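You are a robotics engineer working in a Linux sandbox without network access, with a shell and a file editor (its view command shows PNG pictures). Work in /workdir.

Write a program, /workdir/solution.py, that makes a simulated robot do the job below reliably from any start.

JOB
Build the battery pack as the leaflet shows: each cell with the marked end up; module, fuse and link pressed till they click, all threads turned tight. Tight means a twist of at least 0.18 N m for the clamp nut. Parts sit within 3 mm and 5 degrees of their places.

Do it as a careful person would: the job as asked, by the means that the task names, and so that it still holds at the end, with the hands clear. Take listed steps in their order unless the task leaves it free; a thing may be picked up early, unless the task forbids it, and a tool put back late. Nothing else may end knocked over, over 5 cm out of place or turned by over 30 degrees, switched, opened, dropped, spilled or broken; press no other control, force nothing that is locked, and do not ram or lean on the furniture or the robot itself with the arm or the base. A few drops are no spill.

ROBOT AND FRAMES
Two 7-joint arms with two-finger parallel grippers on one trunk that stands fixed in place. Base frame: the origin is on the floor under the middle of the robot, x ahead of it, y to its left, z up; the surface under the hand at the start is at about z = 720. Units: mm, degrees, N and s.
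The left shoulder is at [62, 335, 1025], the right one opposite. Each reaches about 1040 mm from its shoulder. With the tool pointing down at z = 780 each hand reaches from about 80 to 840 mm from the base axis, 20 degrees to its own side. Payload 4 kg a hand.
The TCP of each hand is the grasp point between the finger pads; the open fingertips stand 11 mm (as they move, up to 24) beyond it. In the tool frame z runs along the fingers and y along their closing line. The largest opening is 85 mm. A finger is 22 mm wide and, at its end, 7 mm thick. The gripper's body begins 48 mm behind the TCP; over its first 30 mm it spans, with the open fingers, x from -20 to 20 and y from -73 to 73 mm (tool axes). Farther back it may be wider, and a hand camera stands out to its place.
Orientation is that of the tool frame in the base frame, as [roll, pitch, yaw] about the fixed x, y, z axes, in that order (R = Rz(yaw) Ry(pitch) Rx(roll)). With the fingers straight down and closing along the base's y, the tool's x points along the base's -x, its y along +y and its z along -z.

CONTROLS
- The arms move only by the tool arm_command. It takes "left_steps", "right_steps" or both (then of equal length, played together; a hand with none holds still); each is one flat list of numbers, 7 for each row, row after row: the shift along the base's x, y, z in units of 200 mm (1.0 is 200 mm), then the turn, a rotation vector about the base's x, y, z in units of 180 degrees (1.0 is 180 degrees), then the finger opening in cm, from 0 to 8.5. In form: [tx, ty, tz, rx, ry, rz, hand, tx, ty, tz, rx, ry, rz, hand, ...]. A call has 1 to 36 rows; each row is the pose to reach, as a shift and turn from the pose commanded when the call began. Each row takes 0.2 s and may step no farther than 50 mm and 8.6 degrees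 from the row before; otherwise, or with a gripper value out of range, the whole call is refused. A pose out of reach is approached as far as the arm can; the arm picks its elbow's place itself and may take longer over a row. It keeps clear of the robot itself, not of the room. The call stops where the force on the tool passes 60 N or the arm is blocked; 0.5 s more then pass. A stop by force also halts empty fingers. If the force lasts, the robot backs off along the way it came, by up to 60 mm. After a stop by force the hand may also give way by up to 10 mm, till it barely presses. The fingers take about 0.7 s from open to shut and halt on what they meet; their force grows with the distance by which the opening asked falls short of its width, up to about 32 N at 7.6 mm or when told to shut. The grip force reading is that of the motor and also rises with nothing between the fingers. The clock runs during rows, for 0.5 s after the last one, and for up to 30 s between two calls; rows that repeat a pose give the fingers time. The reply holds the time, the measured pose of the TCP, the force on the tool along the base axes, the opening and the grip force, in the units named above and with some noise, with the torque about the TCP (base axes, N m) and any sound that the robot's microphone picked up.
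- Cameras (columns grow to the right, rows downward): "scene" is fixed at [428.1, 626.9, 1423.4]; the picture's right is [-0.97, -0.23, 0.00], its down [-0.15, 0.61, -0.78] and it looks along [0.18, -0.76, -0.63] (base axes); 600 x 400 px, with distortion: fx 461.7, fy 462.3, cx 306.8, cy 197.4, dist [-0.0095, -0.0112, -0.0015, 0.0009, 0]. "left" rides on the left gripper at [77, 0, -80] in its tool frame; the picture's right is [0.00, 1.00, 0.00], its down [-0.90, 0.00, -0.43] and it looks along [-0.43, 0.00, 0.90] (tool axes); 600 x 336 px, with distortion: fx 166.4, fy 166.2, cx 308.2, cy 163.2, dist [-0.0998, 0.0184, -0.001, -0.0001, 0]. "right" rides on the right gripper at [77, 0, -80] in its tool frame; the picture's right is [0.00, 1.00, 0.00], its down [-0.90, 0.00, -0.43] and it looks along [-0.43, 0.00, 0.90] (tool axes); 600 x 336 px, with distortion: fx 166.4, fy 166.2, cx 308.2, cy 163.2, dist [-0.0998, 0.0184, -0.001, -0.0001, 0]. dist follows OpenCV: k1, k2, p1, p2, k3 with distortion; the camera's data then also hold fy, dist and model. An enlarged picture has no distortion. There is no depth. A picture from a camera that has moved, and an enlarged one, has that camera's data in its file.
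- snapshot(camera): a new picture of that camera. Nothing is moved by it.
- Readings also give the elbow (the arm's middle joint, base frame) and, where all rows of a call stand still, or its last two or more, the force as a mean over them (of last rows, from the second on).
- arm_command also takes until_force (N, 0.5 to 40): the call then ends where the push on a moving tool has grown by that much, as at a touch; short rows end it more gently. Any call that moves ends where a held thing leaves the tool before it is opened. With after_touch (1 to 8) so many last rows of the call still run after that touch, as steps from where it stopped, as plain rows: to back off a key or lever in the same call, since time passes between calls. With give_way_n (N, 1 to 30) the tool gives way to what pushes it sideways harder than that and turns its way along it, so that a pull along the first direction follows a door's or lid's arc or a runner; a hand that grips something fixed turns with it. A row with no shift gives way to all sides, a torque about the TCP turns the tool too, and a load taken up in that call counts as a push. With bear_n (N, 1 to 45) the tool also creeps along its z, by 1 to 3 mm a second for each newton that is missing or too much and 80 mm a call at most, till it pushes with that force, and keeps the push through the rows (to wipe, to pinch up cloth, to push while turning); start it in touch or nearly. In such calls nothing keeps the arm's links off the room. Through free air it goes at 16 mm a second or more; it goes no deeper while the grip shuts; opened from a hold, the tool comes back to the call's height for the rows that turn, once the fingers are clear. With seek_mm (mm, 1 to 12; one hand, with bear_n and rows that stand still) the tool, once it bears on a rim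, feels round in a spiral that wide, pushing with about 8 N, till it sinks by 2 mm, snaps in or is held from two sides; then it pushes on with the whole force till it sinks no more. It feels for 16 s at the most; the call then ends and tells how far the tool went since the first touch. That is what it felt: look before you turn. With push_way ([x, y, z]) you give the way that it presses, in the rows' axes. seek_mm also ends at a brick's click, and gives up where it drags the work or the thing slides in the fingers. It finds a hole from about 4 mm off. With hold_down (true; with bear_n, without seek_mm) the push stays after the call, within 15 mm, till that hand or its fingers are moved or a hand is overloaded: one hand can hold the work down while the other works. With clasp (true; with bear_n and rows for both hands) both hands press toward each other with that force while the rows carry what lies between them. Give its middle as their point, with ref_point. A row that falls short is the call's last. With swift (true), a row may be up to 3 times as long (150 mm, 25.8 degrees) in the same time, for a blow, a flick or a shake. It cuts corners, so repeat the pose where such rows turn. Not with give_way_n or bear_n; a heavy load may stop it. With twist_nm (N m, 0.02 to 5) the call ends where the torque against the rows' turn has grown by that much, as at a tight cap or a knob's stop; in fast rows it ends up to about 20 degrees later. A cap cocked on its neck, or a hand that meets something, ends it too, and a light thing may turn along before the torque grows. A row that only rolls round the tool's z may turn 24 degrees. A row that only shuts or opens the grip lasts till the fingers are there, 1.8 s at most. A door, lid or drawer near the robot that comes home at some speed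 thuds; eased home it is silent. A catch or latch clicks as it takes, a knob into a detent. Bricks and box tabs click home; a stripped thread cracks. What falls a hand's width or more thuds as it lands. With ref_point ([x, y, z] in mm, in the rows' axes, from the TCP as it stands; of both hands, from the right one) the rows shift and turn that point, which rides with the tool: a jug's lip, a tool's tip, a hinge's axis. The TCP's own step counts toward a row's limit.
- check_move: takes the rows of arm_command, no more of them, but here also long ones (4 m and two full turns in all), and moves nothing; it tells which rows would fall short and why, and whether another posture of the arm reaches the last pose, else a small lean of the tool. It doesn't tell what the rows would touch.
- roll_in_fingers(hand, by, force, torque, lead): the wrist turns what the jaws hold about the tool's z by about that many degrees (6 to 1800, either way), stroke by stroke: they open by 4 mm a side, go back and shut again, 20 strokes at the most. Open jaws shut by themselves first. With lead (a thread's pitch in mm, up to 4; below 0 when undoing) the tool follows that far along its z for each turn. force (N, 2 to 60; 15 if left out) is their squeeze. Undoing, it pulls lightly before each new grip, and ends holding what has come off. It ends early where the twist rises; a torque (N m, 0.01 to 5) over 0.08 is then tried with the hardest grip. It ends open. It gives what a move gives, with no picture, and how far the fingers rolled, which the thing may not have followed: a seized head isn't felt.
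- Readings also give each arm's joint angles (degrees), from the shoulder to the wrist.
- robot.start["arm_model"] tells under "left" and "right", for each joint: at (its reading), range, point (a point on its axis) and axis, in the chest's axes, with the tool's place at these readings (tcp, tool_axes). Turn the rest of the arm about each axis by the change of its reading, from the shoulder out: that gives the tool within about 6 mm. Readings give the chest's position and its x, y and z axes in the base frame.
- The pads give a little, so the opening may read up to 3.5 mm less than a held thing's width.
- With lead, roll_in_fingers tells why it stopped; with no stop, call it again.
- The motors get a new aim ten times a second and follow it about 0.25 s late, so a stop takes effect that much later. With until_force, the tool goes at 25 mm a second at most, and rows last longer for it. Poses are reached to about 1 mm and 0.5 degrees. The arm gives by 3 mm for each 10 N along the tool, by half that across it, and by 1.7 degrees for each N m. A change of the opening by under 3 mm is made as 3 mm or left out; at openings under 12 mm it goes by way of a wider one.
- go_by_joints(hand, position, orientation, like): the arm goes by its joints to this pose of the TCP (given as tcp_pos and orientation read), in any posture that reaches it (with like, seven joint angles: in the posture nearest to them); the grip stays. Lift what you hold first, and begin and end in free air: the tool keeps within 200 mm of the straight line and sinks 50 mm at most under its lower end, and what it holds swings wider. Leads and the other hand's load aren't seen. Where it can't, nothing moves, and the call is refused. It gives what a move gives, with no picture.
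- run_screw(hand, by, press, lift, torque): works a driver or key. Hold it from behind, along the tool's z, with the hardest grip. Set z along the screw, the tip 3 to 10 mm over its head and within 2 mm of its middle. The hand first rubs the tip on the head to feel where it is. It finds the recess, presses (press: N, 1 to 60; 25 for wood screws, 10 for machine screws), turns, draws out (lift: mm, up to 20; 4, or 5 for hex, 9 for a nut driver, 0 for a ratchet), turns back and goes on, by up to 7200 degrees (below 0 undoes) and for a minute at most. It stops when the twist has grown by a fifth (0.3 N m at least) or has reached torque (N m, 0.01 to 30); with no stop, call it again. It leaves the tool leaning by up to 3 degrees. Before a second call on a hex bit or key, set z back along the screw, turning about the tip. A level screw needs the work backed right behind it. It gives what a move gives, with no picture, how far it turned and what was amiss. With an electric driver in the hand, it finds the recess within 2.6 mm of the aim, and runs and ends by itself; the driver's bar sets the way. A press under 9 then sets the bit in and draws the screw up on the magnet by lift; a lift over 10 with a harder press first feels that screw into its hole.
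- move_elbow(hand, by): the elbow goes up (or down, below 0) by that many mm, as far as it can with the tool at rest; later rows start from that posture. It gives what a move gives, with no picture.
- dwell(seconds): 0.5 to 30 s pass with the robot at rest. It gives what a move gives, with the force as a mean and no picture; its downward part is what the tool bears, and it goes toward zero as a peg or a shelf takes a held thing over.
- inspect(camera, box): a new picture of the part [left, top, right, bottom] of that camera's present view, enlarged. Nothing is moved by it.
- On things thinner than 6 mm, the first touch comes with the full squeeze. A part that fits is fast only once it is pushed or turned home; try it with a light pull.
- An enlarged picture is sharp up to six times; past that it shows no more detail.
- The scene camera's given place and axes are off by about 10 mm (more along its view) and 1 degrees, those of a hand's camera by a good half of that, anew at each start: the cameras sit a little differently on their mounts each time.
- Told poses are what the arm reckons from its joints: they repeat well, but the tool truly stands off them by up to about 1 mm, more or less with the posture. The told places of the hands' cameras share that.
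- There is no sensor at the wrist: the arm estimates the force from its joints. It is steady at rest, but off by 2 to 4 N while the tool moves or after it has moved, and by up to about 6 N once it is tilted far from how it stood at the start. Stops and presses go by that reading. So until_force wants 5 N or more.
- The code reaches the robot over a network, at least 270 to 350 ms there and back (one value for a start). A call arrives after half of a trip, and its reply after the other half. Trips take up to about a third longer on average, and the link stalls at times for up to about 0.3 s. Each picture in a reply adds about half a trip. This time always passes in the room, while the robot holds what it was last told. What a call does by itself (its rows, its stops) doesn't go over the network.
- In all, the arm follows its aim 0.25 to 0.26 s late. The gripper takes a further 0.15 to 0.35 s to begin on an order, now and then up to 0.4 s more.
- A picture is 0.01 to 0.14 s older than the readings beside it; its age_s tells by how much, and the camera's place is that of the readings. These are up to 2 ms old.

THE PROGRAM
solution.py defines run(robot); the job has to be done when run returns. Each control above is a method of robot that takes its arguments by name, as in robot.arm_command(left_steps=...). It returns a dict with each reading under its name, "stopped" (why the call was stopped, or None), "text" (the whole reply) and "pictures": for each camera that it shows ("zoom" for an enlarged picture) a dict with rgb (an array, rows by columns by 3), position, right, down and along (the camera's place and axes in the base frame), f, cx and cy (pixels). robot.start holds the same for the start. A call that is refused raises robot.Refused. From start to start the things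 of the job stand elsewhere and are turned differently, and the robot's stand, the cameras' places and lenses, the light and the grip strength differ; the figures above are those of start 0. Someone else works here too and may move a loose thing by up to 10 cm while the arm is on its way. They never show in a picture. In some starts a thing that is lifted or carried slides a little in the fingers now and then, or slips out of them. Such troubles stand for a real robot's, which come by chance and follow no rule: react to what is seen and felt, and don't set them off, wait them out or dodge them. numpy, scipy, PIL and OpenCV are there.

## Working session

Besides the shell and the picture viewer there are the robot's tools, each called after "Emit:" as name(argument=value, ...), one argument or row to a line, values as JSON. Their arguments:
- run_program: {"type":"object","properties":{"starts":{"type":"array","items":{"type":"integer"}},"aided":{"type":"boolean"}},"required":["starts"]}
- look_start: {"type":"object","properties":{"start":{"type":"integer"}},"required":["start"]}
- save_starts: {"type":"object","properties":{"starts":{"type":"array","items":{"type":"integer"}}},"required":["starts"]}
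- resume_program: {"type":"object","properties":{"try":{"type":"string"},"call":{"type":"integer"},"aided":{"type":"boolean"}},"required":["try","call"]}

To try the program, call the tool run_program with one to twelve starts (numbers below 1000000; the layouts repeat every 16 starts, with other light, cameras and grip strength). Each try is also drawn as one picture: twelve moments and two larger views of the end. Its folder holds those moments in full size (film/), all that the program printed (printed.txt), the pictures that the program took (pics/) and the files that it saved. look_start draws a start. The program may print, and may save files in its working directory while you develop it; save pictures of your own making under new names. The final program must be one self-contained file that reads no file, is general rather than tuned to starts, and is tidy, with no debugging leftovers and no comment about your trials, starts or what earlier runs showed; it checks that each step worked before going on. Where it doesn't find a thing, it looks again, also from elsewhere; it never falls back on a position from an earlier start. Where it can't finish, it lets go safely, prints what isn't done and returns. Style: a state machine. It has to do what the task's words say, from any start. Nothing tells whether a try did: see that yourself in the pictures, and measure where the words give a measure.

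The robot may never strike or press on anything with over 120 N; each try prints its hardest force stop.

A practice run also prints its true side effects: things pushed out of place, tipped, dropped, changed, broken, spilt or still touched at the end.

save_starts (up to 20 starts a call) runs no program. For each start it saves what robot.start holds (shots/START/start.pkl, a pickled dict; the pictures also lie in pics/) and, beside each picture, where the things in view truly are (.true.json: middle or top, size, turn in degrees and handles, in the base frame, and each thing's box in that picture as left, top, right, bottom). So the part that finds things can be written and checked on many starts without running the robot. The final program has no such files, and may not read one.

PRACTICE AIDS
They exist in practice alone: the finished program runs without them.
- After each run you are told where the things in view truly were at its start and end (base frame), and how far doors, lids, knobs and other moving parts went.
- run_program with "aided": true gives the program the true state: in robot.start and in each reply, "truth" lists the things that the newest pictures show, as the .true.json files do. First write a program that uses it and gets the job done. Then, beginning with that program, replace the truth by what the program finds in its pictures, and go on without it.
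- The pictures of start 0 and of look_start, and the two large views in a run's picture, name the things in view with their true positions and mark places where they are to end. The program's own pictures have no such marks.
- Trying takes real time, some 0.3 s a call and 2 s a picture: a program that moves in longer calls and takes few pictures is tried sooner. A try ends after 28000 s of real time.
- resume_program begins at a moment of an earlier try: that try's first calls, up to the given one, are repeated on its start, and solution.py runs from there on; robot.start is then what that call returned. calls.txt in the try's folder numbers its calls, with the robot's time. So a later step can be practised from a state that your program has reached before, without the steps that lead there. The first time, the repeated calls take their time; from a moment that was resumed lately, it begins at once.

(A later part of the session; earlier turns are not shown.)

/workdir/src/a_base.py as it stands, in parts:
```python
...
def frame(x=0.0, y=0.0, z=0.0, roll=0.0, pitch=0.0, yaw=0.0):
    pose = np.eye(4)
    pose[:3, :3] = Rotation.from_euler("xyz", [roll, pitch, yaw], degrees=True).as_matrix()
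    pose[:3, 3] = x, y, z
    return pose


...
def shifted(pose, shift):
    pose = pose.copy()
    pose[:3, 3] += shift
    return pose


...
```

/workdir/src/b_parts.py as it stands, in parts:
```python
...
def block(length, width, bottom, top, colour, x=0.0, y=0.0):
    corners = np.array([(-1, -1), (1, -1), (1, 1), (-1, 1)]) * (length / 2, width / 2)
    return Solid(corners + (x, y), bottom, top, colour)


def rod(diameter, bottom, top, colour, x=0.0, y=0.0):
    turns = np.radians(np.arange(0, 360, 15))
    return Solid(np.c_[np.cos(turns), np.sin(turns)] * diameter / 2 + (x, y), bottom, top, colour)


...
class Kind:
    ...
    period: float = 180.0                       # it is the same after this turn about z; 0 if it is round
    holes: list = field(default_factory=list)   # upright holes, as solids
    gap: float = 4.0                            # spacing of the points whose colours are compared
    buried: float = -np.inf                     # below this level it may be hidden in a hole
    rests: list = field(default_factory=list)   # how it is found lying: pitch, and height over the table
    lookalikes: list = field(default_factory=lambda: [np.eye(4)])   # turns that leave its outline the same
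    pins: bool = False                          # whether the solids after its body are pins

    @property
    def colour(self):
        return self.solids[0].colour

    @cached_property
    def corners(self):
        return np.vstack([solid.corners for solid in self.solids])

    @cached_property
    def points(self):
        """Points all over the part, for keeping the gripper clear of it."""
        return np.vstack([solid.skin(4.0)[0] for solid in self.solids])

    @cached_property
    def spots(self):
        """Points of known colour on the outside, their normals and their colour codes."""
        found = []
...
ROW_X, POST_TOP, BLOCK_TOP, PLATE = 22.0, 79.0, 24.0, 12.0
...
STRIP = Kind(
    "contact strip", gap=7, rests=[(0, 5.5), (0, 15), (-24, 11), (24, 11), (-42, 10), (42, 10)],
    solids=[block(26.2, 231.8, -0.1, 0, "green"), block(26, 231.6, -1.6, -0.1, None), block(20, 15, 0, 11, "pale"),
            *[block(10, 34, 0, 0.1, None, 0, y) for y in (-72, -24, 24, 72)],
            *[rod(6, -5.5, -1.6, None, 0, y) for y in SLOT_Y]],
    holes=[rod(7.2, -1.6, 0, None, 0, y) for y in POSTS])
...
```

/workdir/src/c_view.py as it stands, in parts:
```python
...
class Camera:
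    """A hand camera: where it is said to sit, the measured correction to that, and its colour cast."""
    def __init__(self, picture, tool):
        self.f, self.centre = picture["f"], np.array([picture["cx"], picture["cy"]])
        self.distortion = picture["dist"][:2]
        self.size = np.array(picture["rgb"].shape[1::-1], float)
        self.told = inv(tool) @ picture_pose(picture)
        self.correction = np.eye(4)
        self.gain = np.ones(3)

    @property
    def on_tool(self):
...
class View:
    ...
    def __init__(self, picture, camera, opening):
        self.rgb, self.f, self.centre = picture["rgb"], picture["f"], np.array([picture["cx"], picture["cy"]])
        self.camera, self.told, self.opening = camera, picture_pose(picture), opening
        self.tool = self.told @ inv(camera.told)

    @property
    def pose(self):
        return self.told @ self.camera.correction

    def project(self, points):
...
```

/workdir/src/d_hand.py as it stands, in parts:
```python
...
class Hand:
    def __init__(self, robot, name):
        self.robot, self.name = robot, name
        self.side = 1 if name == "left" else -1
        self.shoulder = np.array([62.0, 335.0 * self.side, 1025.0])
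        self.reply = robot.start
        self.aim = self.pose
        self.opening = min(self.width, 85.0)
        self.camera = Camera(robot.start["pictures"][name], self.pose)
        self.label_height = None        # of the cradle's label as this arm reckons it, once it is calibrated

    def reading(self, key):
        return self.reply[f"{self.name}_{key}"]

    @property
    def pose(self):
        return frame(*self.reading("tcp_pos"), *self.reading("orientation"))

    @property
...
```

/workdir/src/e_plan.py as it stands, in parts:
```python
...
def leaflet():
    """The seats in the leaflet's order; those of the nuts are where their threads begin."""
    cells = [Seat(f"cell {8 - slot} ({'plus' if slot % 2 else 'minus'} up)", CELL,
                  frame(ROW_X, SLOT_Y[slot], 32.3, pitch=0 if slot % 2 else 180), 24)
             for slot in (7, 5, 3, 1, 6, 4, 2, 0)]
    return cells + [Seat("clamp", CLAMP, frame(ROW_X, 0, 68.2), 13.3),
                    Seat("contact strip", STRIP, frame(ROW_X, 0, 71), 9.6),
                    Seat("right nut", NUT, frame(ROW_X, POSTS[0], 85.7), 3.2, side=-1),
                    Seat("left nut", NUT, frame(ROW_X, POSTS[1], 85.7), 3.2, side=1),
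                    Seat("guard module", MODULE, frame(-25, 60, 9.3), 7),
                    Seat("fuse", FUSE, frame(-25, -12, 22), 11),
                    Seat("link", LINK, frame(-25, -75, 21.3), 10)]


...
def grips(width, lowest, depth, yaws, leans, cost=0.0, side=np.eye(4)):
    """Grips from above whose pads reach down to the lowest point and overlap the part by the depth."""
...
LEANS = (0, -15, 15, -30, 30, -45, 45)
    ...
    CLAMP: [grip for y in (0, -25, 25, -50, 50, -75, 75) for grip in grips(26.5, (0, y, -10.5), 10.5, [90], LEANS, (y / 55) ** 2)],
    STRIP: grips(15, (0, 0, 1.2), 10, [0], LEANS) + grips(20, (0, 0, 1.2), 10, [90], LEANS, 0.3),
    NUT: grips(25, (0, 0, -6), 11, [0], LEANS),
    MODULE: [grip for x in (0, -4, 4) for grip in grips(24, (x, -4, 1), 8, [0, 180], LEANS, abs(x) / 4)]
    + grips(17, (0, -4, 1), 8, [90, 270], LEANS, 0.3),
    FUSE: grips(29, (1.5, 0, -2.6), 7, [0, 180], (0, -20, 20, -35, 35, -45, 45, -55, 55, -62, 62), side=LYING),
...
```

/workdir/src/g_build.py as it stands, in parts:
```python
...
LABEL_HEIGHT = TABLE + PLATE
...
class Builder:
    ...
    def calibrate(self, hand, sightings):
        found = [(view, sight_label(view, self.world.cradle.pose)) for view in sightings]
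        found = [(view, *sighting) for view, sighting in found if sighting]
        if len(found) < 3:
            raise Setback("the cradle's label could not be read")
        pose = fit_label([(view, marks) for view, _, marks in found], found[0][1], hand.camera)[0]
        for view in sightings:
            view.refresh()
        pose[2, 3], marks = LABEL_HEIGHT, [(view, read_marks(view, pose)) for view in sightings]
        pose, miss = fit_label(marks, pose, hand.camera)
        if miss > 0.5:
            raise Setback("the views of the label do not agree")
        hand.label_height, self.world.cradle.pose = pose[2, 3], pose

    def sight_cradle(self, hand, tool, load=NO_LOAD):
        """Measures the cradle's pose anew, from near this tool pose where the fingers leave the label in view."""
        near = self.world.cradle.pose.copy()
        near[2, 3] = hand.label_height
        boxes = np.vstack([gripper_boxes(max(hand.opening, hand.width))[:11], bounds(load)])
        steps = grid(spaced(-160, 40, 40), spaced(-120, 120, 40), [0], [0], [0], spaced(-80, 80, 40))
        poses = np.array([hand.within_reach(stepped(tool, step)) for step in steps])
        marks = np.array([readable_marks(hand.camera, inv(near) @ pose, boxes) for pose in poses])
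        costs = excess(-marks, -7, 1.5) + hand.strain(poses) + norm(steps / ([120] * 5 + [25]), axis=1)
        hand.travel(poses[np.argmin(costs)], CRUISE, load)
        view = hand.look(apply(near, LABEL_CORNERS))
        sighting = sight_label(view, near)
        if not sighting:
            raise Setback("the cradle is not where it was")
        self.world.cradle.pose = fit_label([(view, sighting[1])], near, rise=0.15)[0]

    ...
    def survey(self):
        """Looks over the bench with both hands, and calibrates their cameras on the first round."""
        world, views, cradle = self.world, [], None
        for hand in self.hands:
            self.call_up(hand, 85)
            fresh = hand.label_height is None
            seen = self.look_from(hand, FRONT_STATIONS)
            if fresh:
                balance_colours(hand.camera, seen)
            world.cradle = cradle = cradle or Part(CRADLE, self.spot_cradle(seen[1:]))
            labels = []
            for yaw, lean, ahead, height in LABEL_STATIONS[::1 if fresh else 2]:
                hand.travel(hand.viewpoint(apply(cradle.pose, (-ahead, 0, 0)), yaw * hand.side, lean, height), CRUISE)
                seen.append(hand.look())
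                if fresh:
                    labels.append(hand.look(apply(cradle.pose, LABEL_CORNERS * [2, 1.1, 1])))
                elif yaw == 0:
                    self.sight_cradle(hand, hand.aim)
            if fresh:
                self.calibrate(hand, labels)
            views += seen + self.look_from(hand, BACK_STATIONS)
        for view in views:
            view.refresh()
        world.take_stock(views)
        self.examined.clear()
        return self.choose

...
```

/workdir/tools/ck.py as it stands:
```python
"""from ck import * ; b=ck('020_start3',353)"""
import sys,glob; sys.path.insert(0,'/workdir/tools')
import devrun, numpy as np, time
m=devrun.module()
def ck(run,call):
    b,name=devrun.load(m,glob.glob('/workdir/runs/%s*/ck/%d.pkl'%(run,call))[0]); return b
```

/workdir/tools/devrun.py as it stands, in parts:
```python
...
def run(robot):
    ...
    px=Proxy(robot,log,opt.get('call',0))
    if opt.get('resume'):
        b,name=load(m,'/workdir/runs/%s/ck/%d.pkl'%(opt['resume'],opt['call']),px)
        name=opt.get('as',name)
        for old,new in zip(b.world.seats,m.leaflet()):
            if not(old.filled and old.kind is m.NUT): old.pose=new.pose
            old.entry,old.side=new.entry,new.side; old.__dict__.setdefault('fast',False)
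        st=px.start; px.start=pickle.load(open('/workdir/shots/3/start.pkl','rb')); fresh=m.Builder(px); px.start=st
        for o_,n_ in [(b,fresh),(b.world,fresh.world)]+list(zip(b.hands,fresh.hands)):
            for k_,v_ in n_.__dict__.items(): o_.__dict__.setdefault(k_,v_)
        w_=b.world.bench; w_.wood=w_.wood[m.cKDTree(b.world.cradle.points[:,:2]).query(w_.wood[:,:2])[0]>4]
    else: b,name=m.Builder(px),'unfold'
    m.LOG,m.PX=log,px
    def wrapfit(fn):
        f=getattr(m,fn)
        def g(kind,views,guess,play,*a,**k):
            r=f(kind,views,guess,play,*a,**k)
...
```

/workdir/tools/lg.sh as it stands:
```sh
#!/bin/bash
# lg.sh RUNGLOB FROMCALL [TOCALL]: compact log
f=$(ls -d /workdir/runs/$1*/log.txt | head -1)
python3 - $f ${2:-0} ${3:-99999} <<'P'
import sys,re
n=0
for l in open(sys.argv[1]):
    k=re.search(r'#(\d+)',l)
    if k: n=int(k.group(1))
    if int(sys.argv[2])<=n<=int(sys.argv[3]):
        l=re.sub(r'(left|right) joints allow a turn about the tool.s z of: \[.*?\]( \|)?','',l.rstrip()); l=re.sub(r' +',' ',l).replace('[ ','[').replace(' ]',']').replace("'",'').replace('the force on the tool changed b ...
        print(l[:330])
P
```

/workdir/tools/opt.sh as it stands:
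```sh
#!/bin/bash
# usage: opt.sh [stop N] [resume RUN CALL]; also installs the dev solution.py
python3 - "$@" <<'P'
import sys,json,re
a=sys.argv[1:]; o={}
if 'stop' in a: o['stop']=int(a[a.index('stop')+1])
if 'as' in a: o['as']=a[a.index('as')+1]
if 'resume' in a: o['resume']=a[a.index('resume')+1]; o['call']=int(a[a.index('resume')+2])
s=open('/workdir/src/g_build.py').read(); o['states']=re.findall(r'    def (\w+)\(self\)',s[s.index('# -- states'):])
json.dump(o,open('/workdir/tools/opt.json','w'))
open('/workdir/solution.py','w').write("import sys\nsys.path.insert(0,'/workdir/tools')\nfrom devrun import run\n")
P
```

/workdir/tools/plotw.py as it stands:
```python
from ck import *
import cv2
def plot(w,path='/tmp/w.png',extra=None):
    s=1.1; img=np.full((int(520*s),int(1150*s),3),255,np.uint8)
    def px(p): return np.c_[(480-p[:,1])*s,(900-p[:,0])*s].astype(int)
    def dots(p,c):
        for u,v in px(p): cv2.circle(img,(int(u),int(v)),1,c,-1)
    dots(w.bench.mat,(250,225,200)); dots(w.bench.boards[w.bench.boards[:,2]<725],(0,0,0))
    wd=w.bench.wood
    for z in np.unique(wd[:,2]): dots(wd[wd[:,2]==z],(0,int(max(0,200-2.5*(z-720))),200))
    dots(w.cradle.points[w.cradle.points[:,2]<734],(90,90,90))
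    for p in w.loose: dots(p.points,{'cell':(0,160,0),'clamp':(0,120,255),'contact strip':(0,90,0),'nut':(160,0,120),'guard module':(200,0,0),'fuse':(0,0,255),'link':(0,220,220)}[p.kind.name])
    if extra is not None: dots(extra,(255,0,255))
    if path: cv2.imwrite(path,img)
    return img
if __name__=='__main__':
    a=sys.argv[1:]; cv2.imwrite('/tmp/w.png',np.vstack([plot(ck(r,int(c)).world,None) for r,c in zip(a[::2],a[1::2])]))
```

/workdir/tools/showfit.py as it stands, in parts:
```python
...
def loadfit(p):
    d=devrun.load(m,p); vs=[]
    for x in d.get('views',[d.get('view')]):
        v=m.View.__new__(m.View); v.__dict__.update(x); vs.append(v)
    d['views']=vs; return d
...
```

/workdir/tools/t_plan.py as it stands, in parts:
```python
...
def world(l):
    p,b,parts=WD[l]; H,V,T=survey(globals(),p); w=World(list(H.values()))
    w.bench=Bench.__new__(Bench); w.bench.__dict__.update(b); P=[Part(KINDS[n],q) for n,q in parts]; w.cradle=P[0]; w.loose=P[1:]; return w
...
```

View /tmp/fit.png

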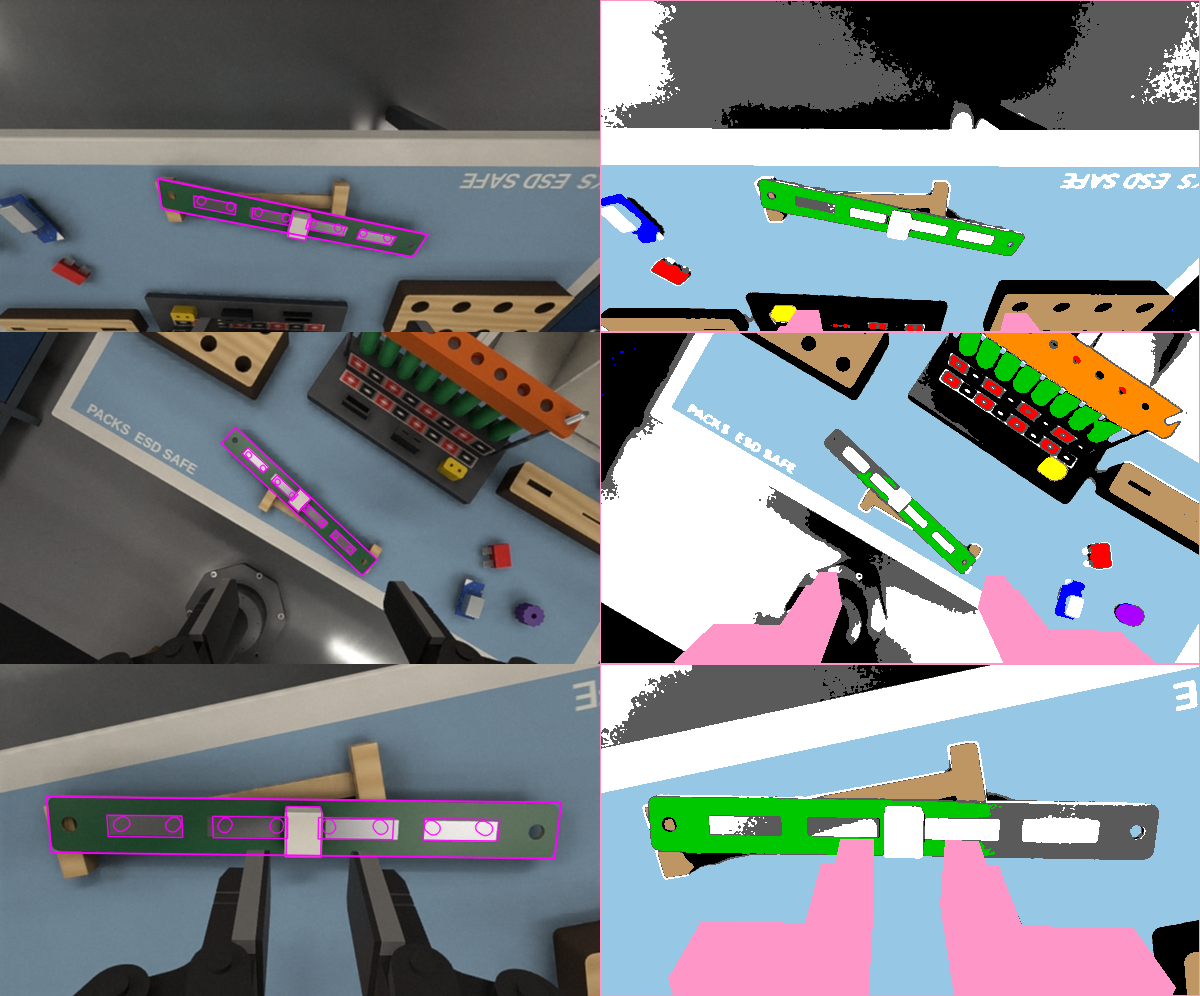

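```bash
cd /workdir; python3 - <<'P'
import re
def sub(f,a,b,n=1):
    s=open(f).read(); assert a in s,(f,a); open(f,'w').write(s.replace(a,b) if n==0 else s.replace(a,b,n))
f='src/b_parts.py'
sub(f,'rests=[(0, 5.5), (0, 15), (-24, 11), (24, 11), (-42, 10), (42, 10)]','rests=[(0, 4.5), (0, 14), (-24, 10.5), (24, 10.5), (-42, 10), (42, 10)]')
sub(f,'block(20, 15, 0, 11, "pale")','block(20, 15, 0, 12, "pale")')
sub(f,'rod(6, -5.5, -1.6, None, 0, y)','rod(6, -4.5, -1.6, None, 0, y)')
f='src/e_plan.py'
sub(f,'frame(ROW_X, 0, 71), 9.6','frame(ROW_X, 0, 70.3), 10.3')
sub(f,"""grips(24, (x, -4, 1), 8, [0, 180], LEANS, abs(x) / 4)]
    + grips(17, (0, -4, 1), 8, [90, 270], LEANS, 0.3),""","""grips(24, (x, -6, 2.5), 6.5, [0, 180], LEANS, abs(x) / 4)]
    + grips(17, (0, -6, 2.5), 6.5, [90, 270], LEANS, 0.3),""")
sub(f,"STRIP: grips(15, (0, 0, 1.2), 10, [0], LEANS) + grips(20, (0, 0, 1.2), 10, [90], LEANS, 0.3)","STRIP: grips(15, (0, 0, 2), 10, [0], LEANS) + grips(20, (0, 0, 2), 10, [90], LEANS, 0.3)")
f='src/c_view.py'
sub(f,"        self.gain = np.ones(3)\n","        self.gain = np.ones(3)\n        self.rise = 0.0         # how much higher its arm truly stands than it reckons\n")
sub(f,"""        self.tool = self.told @ inv(camera.told)

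    @property
    def pose(self):
        return self.told @ self.camera.correction
""","""
    @property
    def tool(self):
        return shifted(self.told @ inv(self.camera.told), UP * self.camera.rise)

    @property
    def pose(self):
        return shifted(self.told @ self.camera.correction, UP * self.camera.rise)
""")
f='src/d_hand.py'
sub(f,"""        self.aim = self.pose
        self.opening = min(self.width, 85.0)
        self.camera = Camera(robot.start["pictures"][name], self.pose)
        self.label_height = None        # of the cradle's label as this arm reckons it, once it is calibrated
""","""        self.aim = self.told_pose
        self.opening = min(self.width, 85.0)
        self.camera = Camera(robot.start["pictures"][name], self.aim)
        self.calibrated = False
""")
sub(f,"""    def pose(self):
        return frame(*self.reading("tcp_pos"), *self.reading("orientation"))
""","""    def told_pose(self):
        return frame(*self.reading("tcp_pos"), *self.reading("orientation"))

    @property
    def pose(self):
        return shifted(self.told_pose, UP * self.camera.rise)
""")
f='src/g_build.py'
sub(f,"        hand.label_height, self.world.cradle.pose = pose[2, 3], pose\n","""        rise = LABEL_HEIGHT - pose[2, 3]
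        hand.camera.rise += rise
        hand.aim, self.world.cradle.pose = shifted(hand.aim, UP * rise), shifted(pose, UP * rise)
        hand.calibrated = True
""")
sub(f,"near[2, 3] = hand.label_height","near[2, 3] = LABEL_HEIGHT")
sub(f,"fresh = hand.label_height is None","fresh = not hand.calibrated")
f='tools/devrun.py'
sub(f,"        for o_,n_ in","""        for h_ in b.hands:
            if 'label_height' in h_.__dict__:
                h_.camera.rise=732-h_.__dict__.pop('label_height'); h_.aim[2,3]+=h_.camera.rise; h_.calibrated=True
        for o_,n_ in""")
f='tools/showfit.py'
sub(f,"v.__dict__.update(x); vs.append(v)","v.__dict__.update(x); v.camera.__dict__.setdefault('rise',0.0); vs.append(v)")
P
grep -n "label_height\|\.tool *=" tools/*.py src/*.py | head; ls runs/023_start3/ck; tools/opt.sh resume 023_start3 462
```

```text
tools/devrun.py:57:            if 'label_height' in h_.__dict__:
tools/devrun.py:58:                h_.camera.rise=732-h_.__dict__.pop('label_height'); h_.aim[2,3]+=h_.camera.rise; h_.calibrated=True
353.pkl
368.pkl
383.pkl
392.pkl
403.pkl
409.pkl
425.pkl
443.pkl
462.pkl
470.pkl
476.pkl
```

Emit:
resume_program(
  try="023_start3",
  call=462,
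  aided=true,
)

```text
start 3: the program ran to its end; ended at 1551 s after 96 calls; force stops 0; side effects: none; picture: runs/024_start3/film.png
truly, at the start (base frame, mm): pack cradle middle [667.0, -118.0, 765.0], turned -94.0 degrees; pack cell middle [515.0, 192.0, 752.0], turned 98.0 degrees; pack cell middle [720.0, 234.0, 752.0], turned 165.0 degrees; pack cell middle [615.0, 173.0, 758.0], turned -90.0 degrees; pack cell middle [665.0, 173.0, 758.0], turned -90.0 degrees; pack cell middle [560.0, 204.0, 752.0], turned -67.0 degrees; pack cell middle [665.0, 127.0, 758.0], turned -90.0 degrees; pack cell middle [599.0, 39.0, 752.0], turned 169.0 degrees; pack cell middle [729.0, 66.0, 752.0], turned -22.0 degrees; cell clamp middle [585.0, -100.0, 726.0], turned -90.0 degrees; contact strip middle [514.0, -54.0, 738.0], turned 77.0 degrees; clamp nut middle [538.0, -366.0, 727.0], turned 120.0 degrees; clamp nut middle [732.0, -376.0, 727.0], turned 13.0 degrees; guard module middle [517.0, -296.0, 729.0], turned -166.0 degrees; pack fuse middle [580.0, -298.0, 724.0], turned 38.0 degrees; arming link middle [716.0, -488.0, 726.0], turned 43.0 degrees
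truly, at the end (base frame, mm): pack cradle middle [614.0, -114.0, 765.0], turned -97.0 degrees; pack cell middle [630.0, -152.0, 764.0], turned 109.0 degrees; pack cell middle [624.0, -200.0, 764.0], turned -9.0 degrees; pack cell middle [627.0, -176.0, 764.0], turned -156.0 degrees; pack cell middle [635.0, -105.0, 764.0], turned -112.0 degrees; pack cell middle [638.0, -81.0, 764.0], turned 17.0 degrees; pack cell middle [641.0, -57.0, 764.0], turned -51.0 degrees; pack cell middle [644.0, -33.0, 764.0], turned 173.0 degrees; pack cell middle [633.0, -129.0, 764.0], turned -59.0 degrees; cell clamp middle [633.0, -117.0, 793.0], turned -97.0 degrees; contact strip middle [633.0, -116.0, 805.0], turned -97.0 degrees; clamp nut middle [621.0, -223.0, 810.0], turned -50.0 degrees; clamp nut middle [647.0, -10.0, 810.0], turned 31.0 degrees; guard module middle [595.0, -51.0, 742.0], turned -97.0 degrees; pack fuse middle [586.0, -123.0, 749.0], turned 83.0 degrees; arming link middle [634.0, -523.0, 726.0], turned 45.0 degrees
Setback in fetch: the fingers shut to 0 mm, not to 22 mm
```

```bash
cd /workdir; tools/lg.sh 024_start3 462
```

```text
CHOOSE #462 t0
EXAMINE #462 t0
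 #464 t1332 l p[401.1 519.8 1020.3] w33.9 F[1 -1 0] j[-70 26 76 152]
 #466 t1339 r p[497.6 -290. 866.9] w85.0 F[1 0 2] j[-40 44 31 133]
 #469 t1346 r p[454.3 -342.7 866.9] w85.0 F[0 0 2] j[-35 -18 11 59]
 fit 470_p1 examine guard module step [0.04 1.37 0.2 3.18 -0.19 0.4] [0.85 0.94] err [0.89 0.1 -0.98] tilt 3.0/0
CHOOSE #470 t1346
FETCH #470 t1346 guard module>guard module [517.9 -295.88 727.62] r+15/-75:0.1 r+15/-6:0.3
 #472 t1352 r p[511.5 -295.7 815.3] w33.2 F[1 0 1] j[-7 27 39 69]
 fit 473_p2 fetch guard module step [0.46 -0.2 0. -0. 0. 0.69] [0.82 0.95] err [1.35 -0.11 -0.98] tilt 3.0/0
 #474 t1354 r p[511.7 -296.1 799.8] w33.2 F[1 0 2] j[-6 28 36 68]
 #475 t1357 r {uf8} p[511.5 -296.6 755.2] w33.2 F[1 -1 1] j[-3 31 30 65]
 #476 t1358 r p[512.5 -296.3 755.1] w24.1 F[2 0 1] j[-4 31 30 65]
 #477 t1360 r p[511.3 -296.1 815.4] w24.1 F[2 0 0] j[-8 28 38 69]
INSERT #477 t1360
 #479 t1365 r p[596.4 -49.9 868.2] w24.1 F[0 0 0] j[-27 37 52 115]
 label (16, array([-0.18, 1.04, 0.24, 0.29]))
 fit 481_o1 check_hold guard module step [-0.02 0.06 -0.3 0. 0. -0.01] [0.86] err [0.23 0.57 -0.96] tilt 0.3/3
 #483 t1368 r p[596. -49.2 867.1] w24.1 F[1 0 1] j[-27 38 51 116]
 #484 t1370 r p[595.3 -49.5 823.] w24.1 F[1 0 1] j[-25 40 46 112]
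 #485 t1373 r {uf8} p[595.1 -49.4 777.8] w24.1 F[0 -1 1] j[-22 43 41 109]
 #486 t1375 r {uf9} p[595.6 -48.7 773.7] w24.1 F[1 0 3] j[-22 43 40 109] STOP8: TOUCH
 #487 t1378 r {bear_n: 9} p[595.6 -48.9 773.7] w24.1 F[-2 0 9] j[-22 43 40 109]
 #488 t1393 r {bear_n: 9, seek_mm: 4} p[591. -57.2 772.1] w24.1 F[10 1 7] j[-21 45 38 106] the right tool went since the first touch: [-4.3, -8.1, -1.6]
PRESS #488 t1393
 #489 t1396 r {bear_n: 18} p[590.9 -57.1 772.1] w24.1 F[6 -1 18] j[-21 45 38 106]
 tq [0.14, 0.35, 0.37] [(cradle, [614.0, -115.0, 765.0], -97.0), (clamp, [633.0, -117.0, 793.0], 0), (strip, [633.0, -116.0, 805.0], 0), (nut, [620.0, -223.0, 810.0], 0), (nut, [647.0, -11.0, 810.0], 0), (module, [594.0, -52.0, 746.0], 4)]
 #491 t1399 r {bear_n: 28} p[591.2 -56.9 768.4] w24.1 F[2 -3 27] j[-21 45 37 106] heard: snap
 tq [0.16, 0.35, 0.36] [(cradle, [614.0, -115.0, 765.0], -97.0), (clamp, [633.0, -117.0, 793.0], 0), (strip, [633.0, -116.0, 805.0], 0), (nut, [620.0, -223.0, 810.0], 0), (nut, [647.0, -11.0, 810.0], 0), (module, [594.0, -51.0, 742.0], 3)]
RELEASE #492 t1399
 #493 t1402 r p[591.1 -57. 768.5] w30.1 F[0 0 1] j[-21 45 37 106]
 #494 t1404 r p[582.7 -58.3 808.3] w30.1 F[1 -1 1] j[-24 42 43 109]
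PRESS_HOME #494 t1404
 #496 t1412 r p[597.6 -49.4 833.4] w0.0 F[2 -1 1] j[9 -8 62 -30]
 #497 t1413 r p[597.7 -49.8 795.1] w0.0 F[1 -1 2] j[8 -8 58 -29]
 #498 t1417 r {uf8} p[599.1 -49.8 774.7] w0.0 F[0 -2 2] j[8 -8 56 -29] STOP11: TOUCH
 #499 t1420 r {bear_n: 20} p[599.5 -49.8 774.5] w0.0 F[-5 -6 21] j[8 -8 56 -29]
 tq [0.36, 0.4, 0.14] [(cradle, [614.0, -115.0, 765.0], -97.0), (clamp, [633.0, -117.0, 793.0], 0), (strip, [633.0, -116.0, 805.0], 0), (nut, [620.0, -223.0, 810.0], 0), (nut, [646.0, -11.0, 810.0], 0), (module, [594.0, -51.0, 742.0], 0)]
 #501 t1425 r {bear_n: 32} p[599.6 -49.6 774.5] w0.0 F[-10 -9 33] j[8 -8 56 -29]
 tq [0.33, 0.54, 0.13] [(cradle, [614.0, -114.0, 765.0], -97.0), (clamp, [633.0, -117.0, 793.0], 0), (strip, [633.0, -116.0, 805.0], 0), (nut, [620.0, -223.0, 810.0], 0), (nut, [647.0, -11.0, 810.0], 0), (module, [594.0, -51.0, 742.0], 0)]
 #503 t1429 r {bear_n: 45} p[599.8 -49.5 774.5] w0.0 F[-14 -11 45] j[8 -8 56 -29]
 tq [0.27, 0.7, 0.12] [(cradle, [614.0, -114.0, 765.0], -97.0), (clamp, [633.0, -117.0, 793.0], 0), (strip, [633.0, -116.0, 805.0], 0), (nut, [621.0, -223.0, 810.0], 0), (nut, [647.0, -11.0, 810.0], 0), (module, [595.0, -51.0, 742.0], 0)]
 #505 t1432 r p[598.1 -49.1 806.4] w0.0 F[0 -1 1] j[8 -8 59 -30]
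CHOOSE #505 t1432
EXAMINE #505 t1432
 #507 t1439 r p[562.5 -297.3 866.6] w85.0 F[1 1 1] j[-39 42 37 138]
 #510 t1446 r p[519.7 -349.6 866.3] w85.0 F[1 0 2] j[-24 -18 17 59]
 fit 511_p3 examine fuse step [-0.29 1.19 -0.02 0. 0. 0.69] [0.96 0.98] err [0.74 -0.5 0.3] tilt 90.0/90
CHOOSE #511 t1446
FETCH #511 t1446 fuse>fuse [584.16 -302.87 724.3] r-45/-51:0.3 r-45/-6:3.4
 #513 t1453 r p[590. -311.1 804.8] w38.1 F[0 -2 2] j[-41 7 98 128]
 fit 514_p4 fetch fuse step [0.31 -0.43 0. -0. -0. -0.2] [0.97 1.] err [1.06 -0.92 0.3] tilt 90.0/90
 #515 t1455 r p[590.6 -311.6 789.2] w38.1 F[0 -2 1] j[-41 7 98 129]
 #516 t1458 r {uf8} p[590.6 -312.1 744.5] w38.1 F[0 -2 0] j[-40 8 95 131]
 #517 t1459 r p[590.5 -312.3 744.6] w28.7 F[0 -2 1] j[-40 8 95 131]
 #518 t1461 r p[590.8 -312. 805.6] w28.7 F[1 -2 1] j[-41 7 98 128]
INSERT #518 t1461
 #520 t1467 r p[569.3 -112.9 861.9] w28.7 F[0 2 2] j[63 62 -13 64]
 label (14, array([-4.91, -7.76, -0.76, 0.17]))
 fit 522_o2 check_hold fuse step [0.61 0. 0.81 0. 0.02 -0.] [0.94] err [-0.24 -0.26 -0.48] tilt 0.3/0
 #524 t1470 r p[563.7 -121. 863.1] w28.7 F[0 1 1] j[65 61 -15 66]
 #525 t1472 r p[563.8 -121. 818.8] w28.7 F[0 1 1] j[67 52 -23 68]
 #526 t1475 r {uf8} p[564.3 -120.9 777.4] w28.7 F[0 0 2] j[66 45 -27 68]
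 #527 t1478 r {uf9} p[564.3 -121. 770.6] w28.7 F[2 2 4] j[65 44 -28 68] STOP9: TOUCH
 #528 t1480 r {bear_n: 9} p[564.3 -121.1 770.6] w28.7 F[1 2 8] j[66 44 -28 68]
 #529 t1482 r {uf9} p[564.4 -121. 768.9] w28.7 F[0 2 2] j[66 43 -28 68] STOP5: TOUCH
PRESS #529 t1482
 #530 t1485 r {bear_n: 18} p[564.4 -121.1 765.2] w28.7 F[-4 0 17] j[66 42 -28 69] heard: snap
 tq [0.15, 0.32, -0.01] [(cradle, [614.0, -114.0, 765.0], -97.0), (clamp, [633.0, -117.0, 793.0], 0), (strip, [633.0, -116.0, 805.0], 0), (nut, [621.0, -223.0, 810.0], 0), (nut, [647.0, -11.0, 810.0], 0), (module, [594.0, -51.0, 742.0], 0), (fuse, [585.0, -123.0, 749.0], 1)]
 #532 t1489 r {bear_n: 28} p[564.6 -121.2 764.4] w28.7 F[-5 1 27] j[66 40 -29 69]
 tq [0.07, 0.07, -0.01] [(cradle, [614.0, -114.0, 765.0], -97.0), (clamp, [633.0, -117.0, 793.0], 0), (strip, [633.0, -116.0, 805.0], 0), (nut, [621.0, -223.0, 810.0], 0), (nut, [647.0, -11.0, 810.0], 0), (module, [594.0, -51.0, 742.0], 0), (fuse, [586.0, -123.0, 749.0], 0)]
RELEASE #533 t1489
 #534 t1491 r p[564.5 -121.2 764.5] w34.6 F[0 0 2] j[66 40 -29 69]
 #535 t1494 r p[563.7 -121.3 810.4] w34.6 F[-1 1 1] j[66 49 -24 70]
PRESS_HOME #535 t1494
 #537 t1501 r p[584.9 -122.3 846.8] w0.0 F[1 -1 0] j[19 -16 59 -16]
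 #538 t1502 r p[585.2 -122.5 813.5] w0.0 F[1 -1 2] j[18 -16 55 -16]
 #539 t1506 r {uf8} p[585. -122.6 787.5] w0.0 F[1 0 4] j[17 -17 52 -16] STOP12: TOUCH
 #540 t1510 r {bear_n: 20} p[585.3 -122.6 787.4] w0.0 F[-5 -2 20] j[17 -17 52 -15]
 tq [0.05, 0.53, 0.31] [(cradle, [614.0, -114.0, 765.0], -97.0), (clamp, [633.0, -117.0, 793.0], 0), (strip, [633.0, -116.0, 805.0], 0), (nut, [621.0, -223.0, 810.0], 0), (nut, [647.0, -11.0, 810.0], 0), (module, [594.0, -51.0, 742.0], 0), (fuse, [586.0, -123.0, 749.0], 1)]
 #542 t1514 r {bear_n: 32} p[585.9 -122.5 787.6] w0.0 F[-8 -3 33] j[17 -17 52 -15]
 tq [0.04, 0.63, 0.3] [(cradle, [614.0, -114.0, 765.0], -97.0), (clamp, [633.0, -117.0, 793.0], 0), (strip, [633.0, -116.0, 805.0], 0), (nut, [621.0, -223.0, 810.0], 0), (nut, [647.0, -11.0, 810.0], 0), (module, [594.0, -51.0, 742.0], 0), (fuse, [586.0, -123.0, 749.0], 1)]
 #544 t1518 r {bear_n: 45} p[586.6 -122.4 787.4] w0.0 F[-12 -5 44] j[17 -17 52 -15]
 tq [0.0, 0.79, 0.29] [(cradle, [614.0, -114.0, 765.0], -97.0), (clamp, [633.0, -117.0, 793.0], 0), (strip, [633.0, -116.0, 805.0], 0), (nut, [621.0, -223.0, 810.0], 0), (nut, [647.0, -10.0, 810.0], 0), (module, [594.0, -51.0, 742.0], 0), (fuse, [586.0, -123.0, 749.0], 2)]
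 #546 t1521 r p[584.7 -123.2 822.2] w0.0 F[1 -1 2] j[18 -16 56 -16]
CHOOSE #546 t1521
EXAMINE #546 t1521
 #548 t1528 r p[699.5 -484.3 867.4] w85.0 F[0 0 1] j[-36 32 52 174]
 #551 t1535 r p[656.1 -536.4 867.2] w85.0 F[0 0 1] j[-18 -13 43 66]
 fit 552_p5 examine link step [-1.49 -0.3 -0.03 0. -0. 4.3] [0.93 0.91] err [-0.61 -0.15 0.] tilt 90.0/90
CHOOSE #552 t1535
FETCH #552 t1535 link>[509.23 -94.56] [718.89 -491.73 726.] r+0/-45:0.3 r+0/-150:0.0
 #554 t1545 r p[720.4 -492.3 805.2] w31.1 F[1 0 1] j[-24 23 75 139]
 fit 555_p6 fetch link step [0.29 -0.06 -0. -0. -0. -0.27] [0.89 0.94] err [-0.29 -0.2 0.] tilt 90.0/90
 #556 t1546 r p[720.6 -492.6 791.5] w31.1 F[2 -2 3] j[-24 23 73 138]
 #557 t1549 r {uf8} p[720.4 -492.8 744.7] w31.1 F[2 -1 1] j[-24 24 69 138]
 #558 t1551 r p[720.5 -492.7 745.1] w0.0 F[2 -2 1] j[-24 24 69 138]
PRINT Setback in fetch: the fingers shut to 0 mm, not to 22 mm
RECOVER #558 t1551
END t1551 [link]
```

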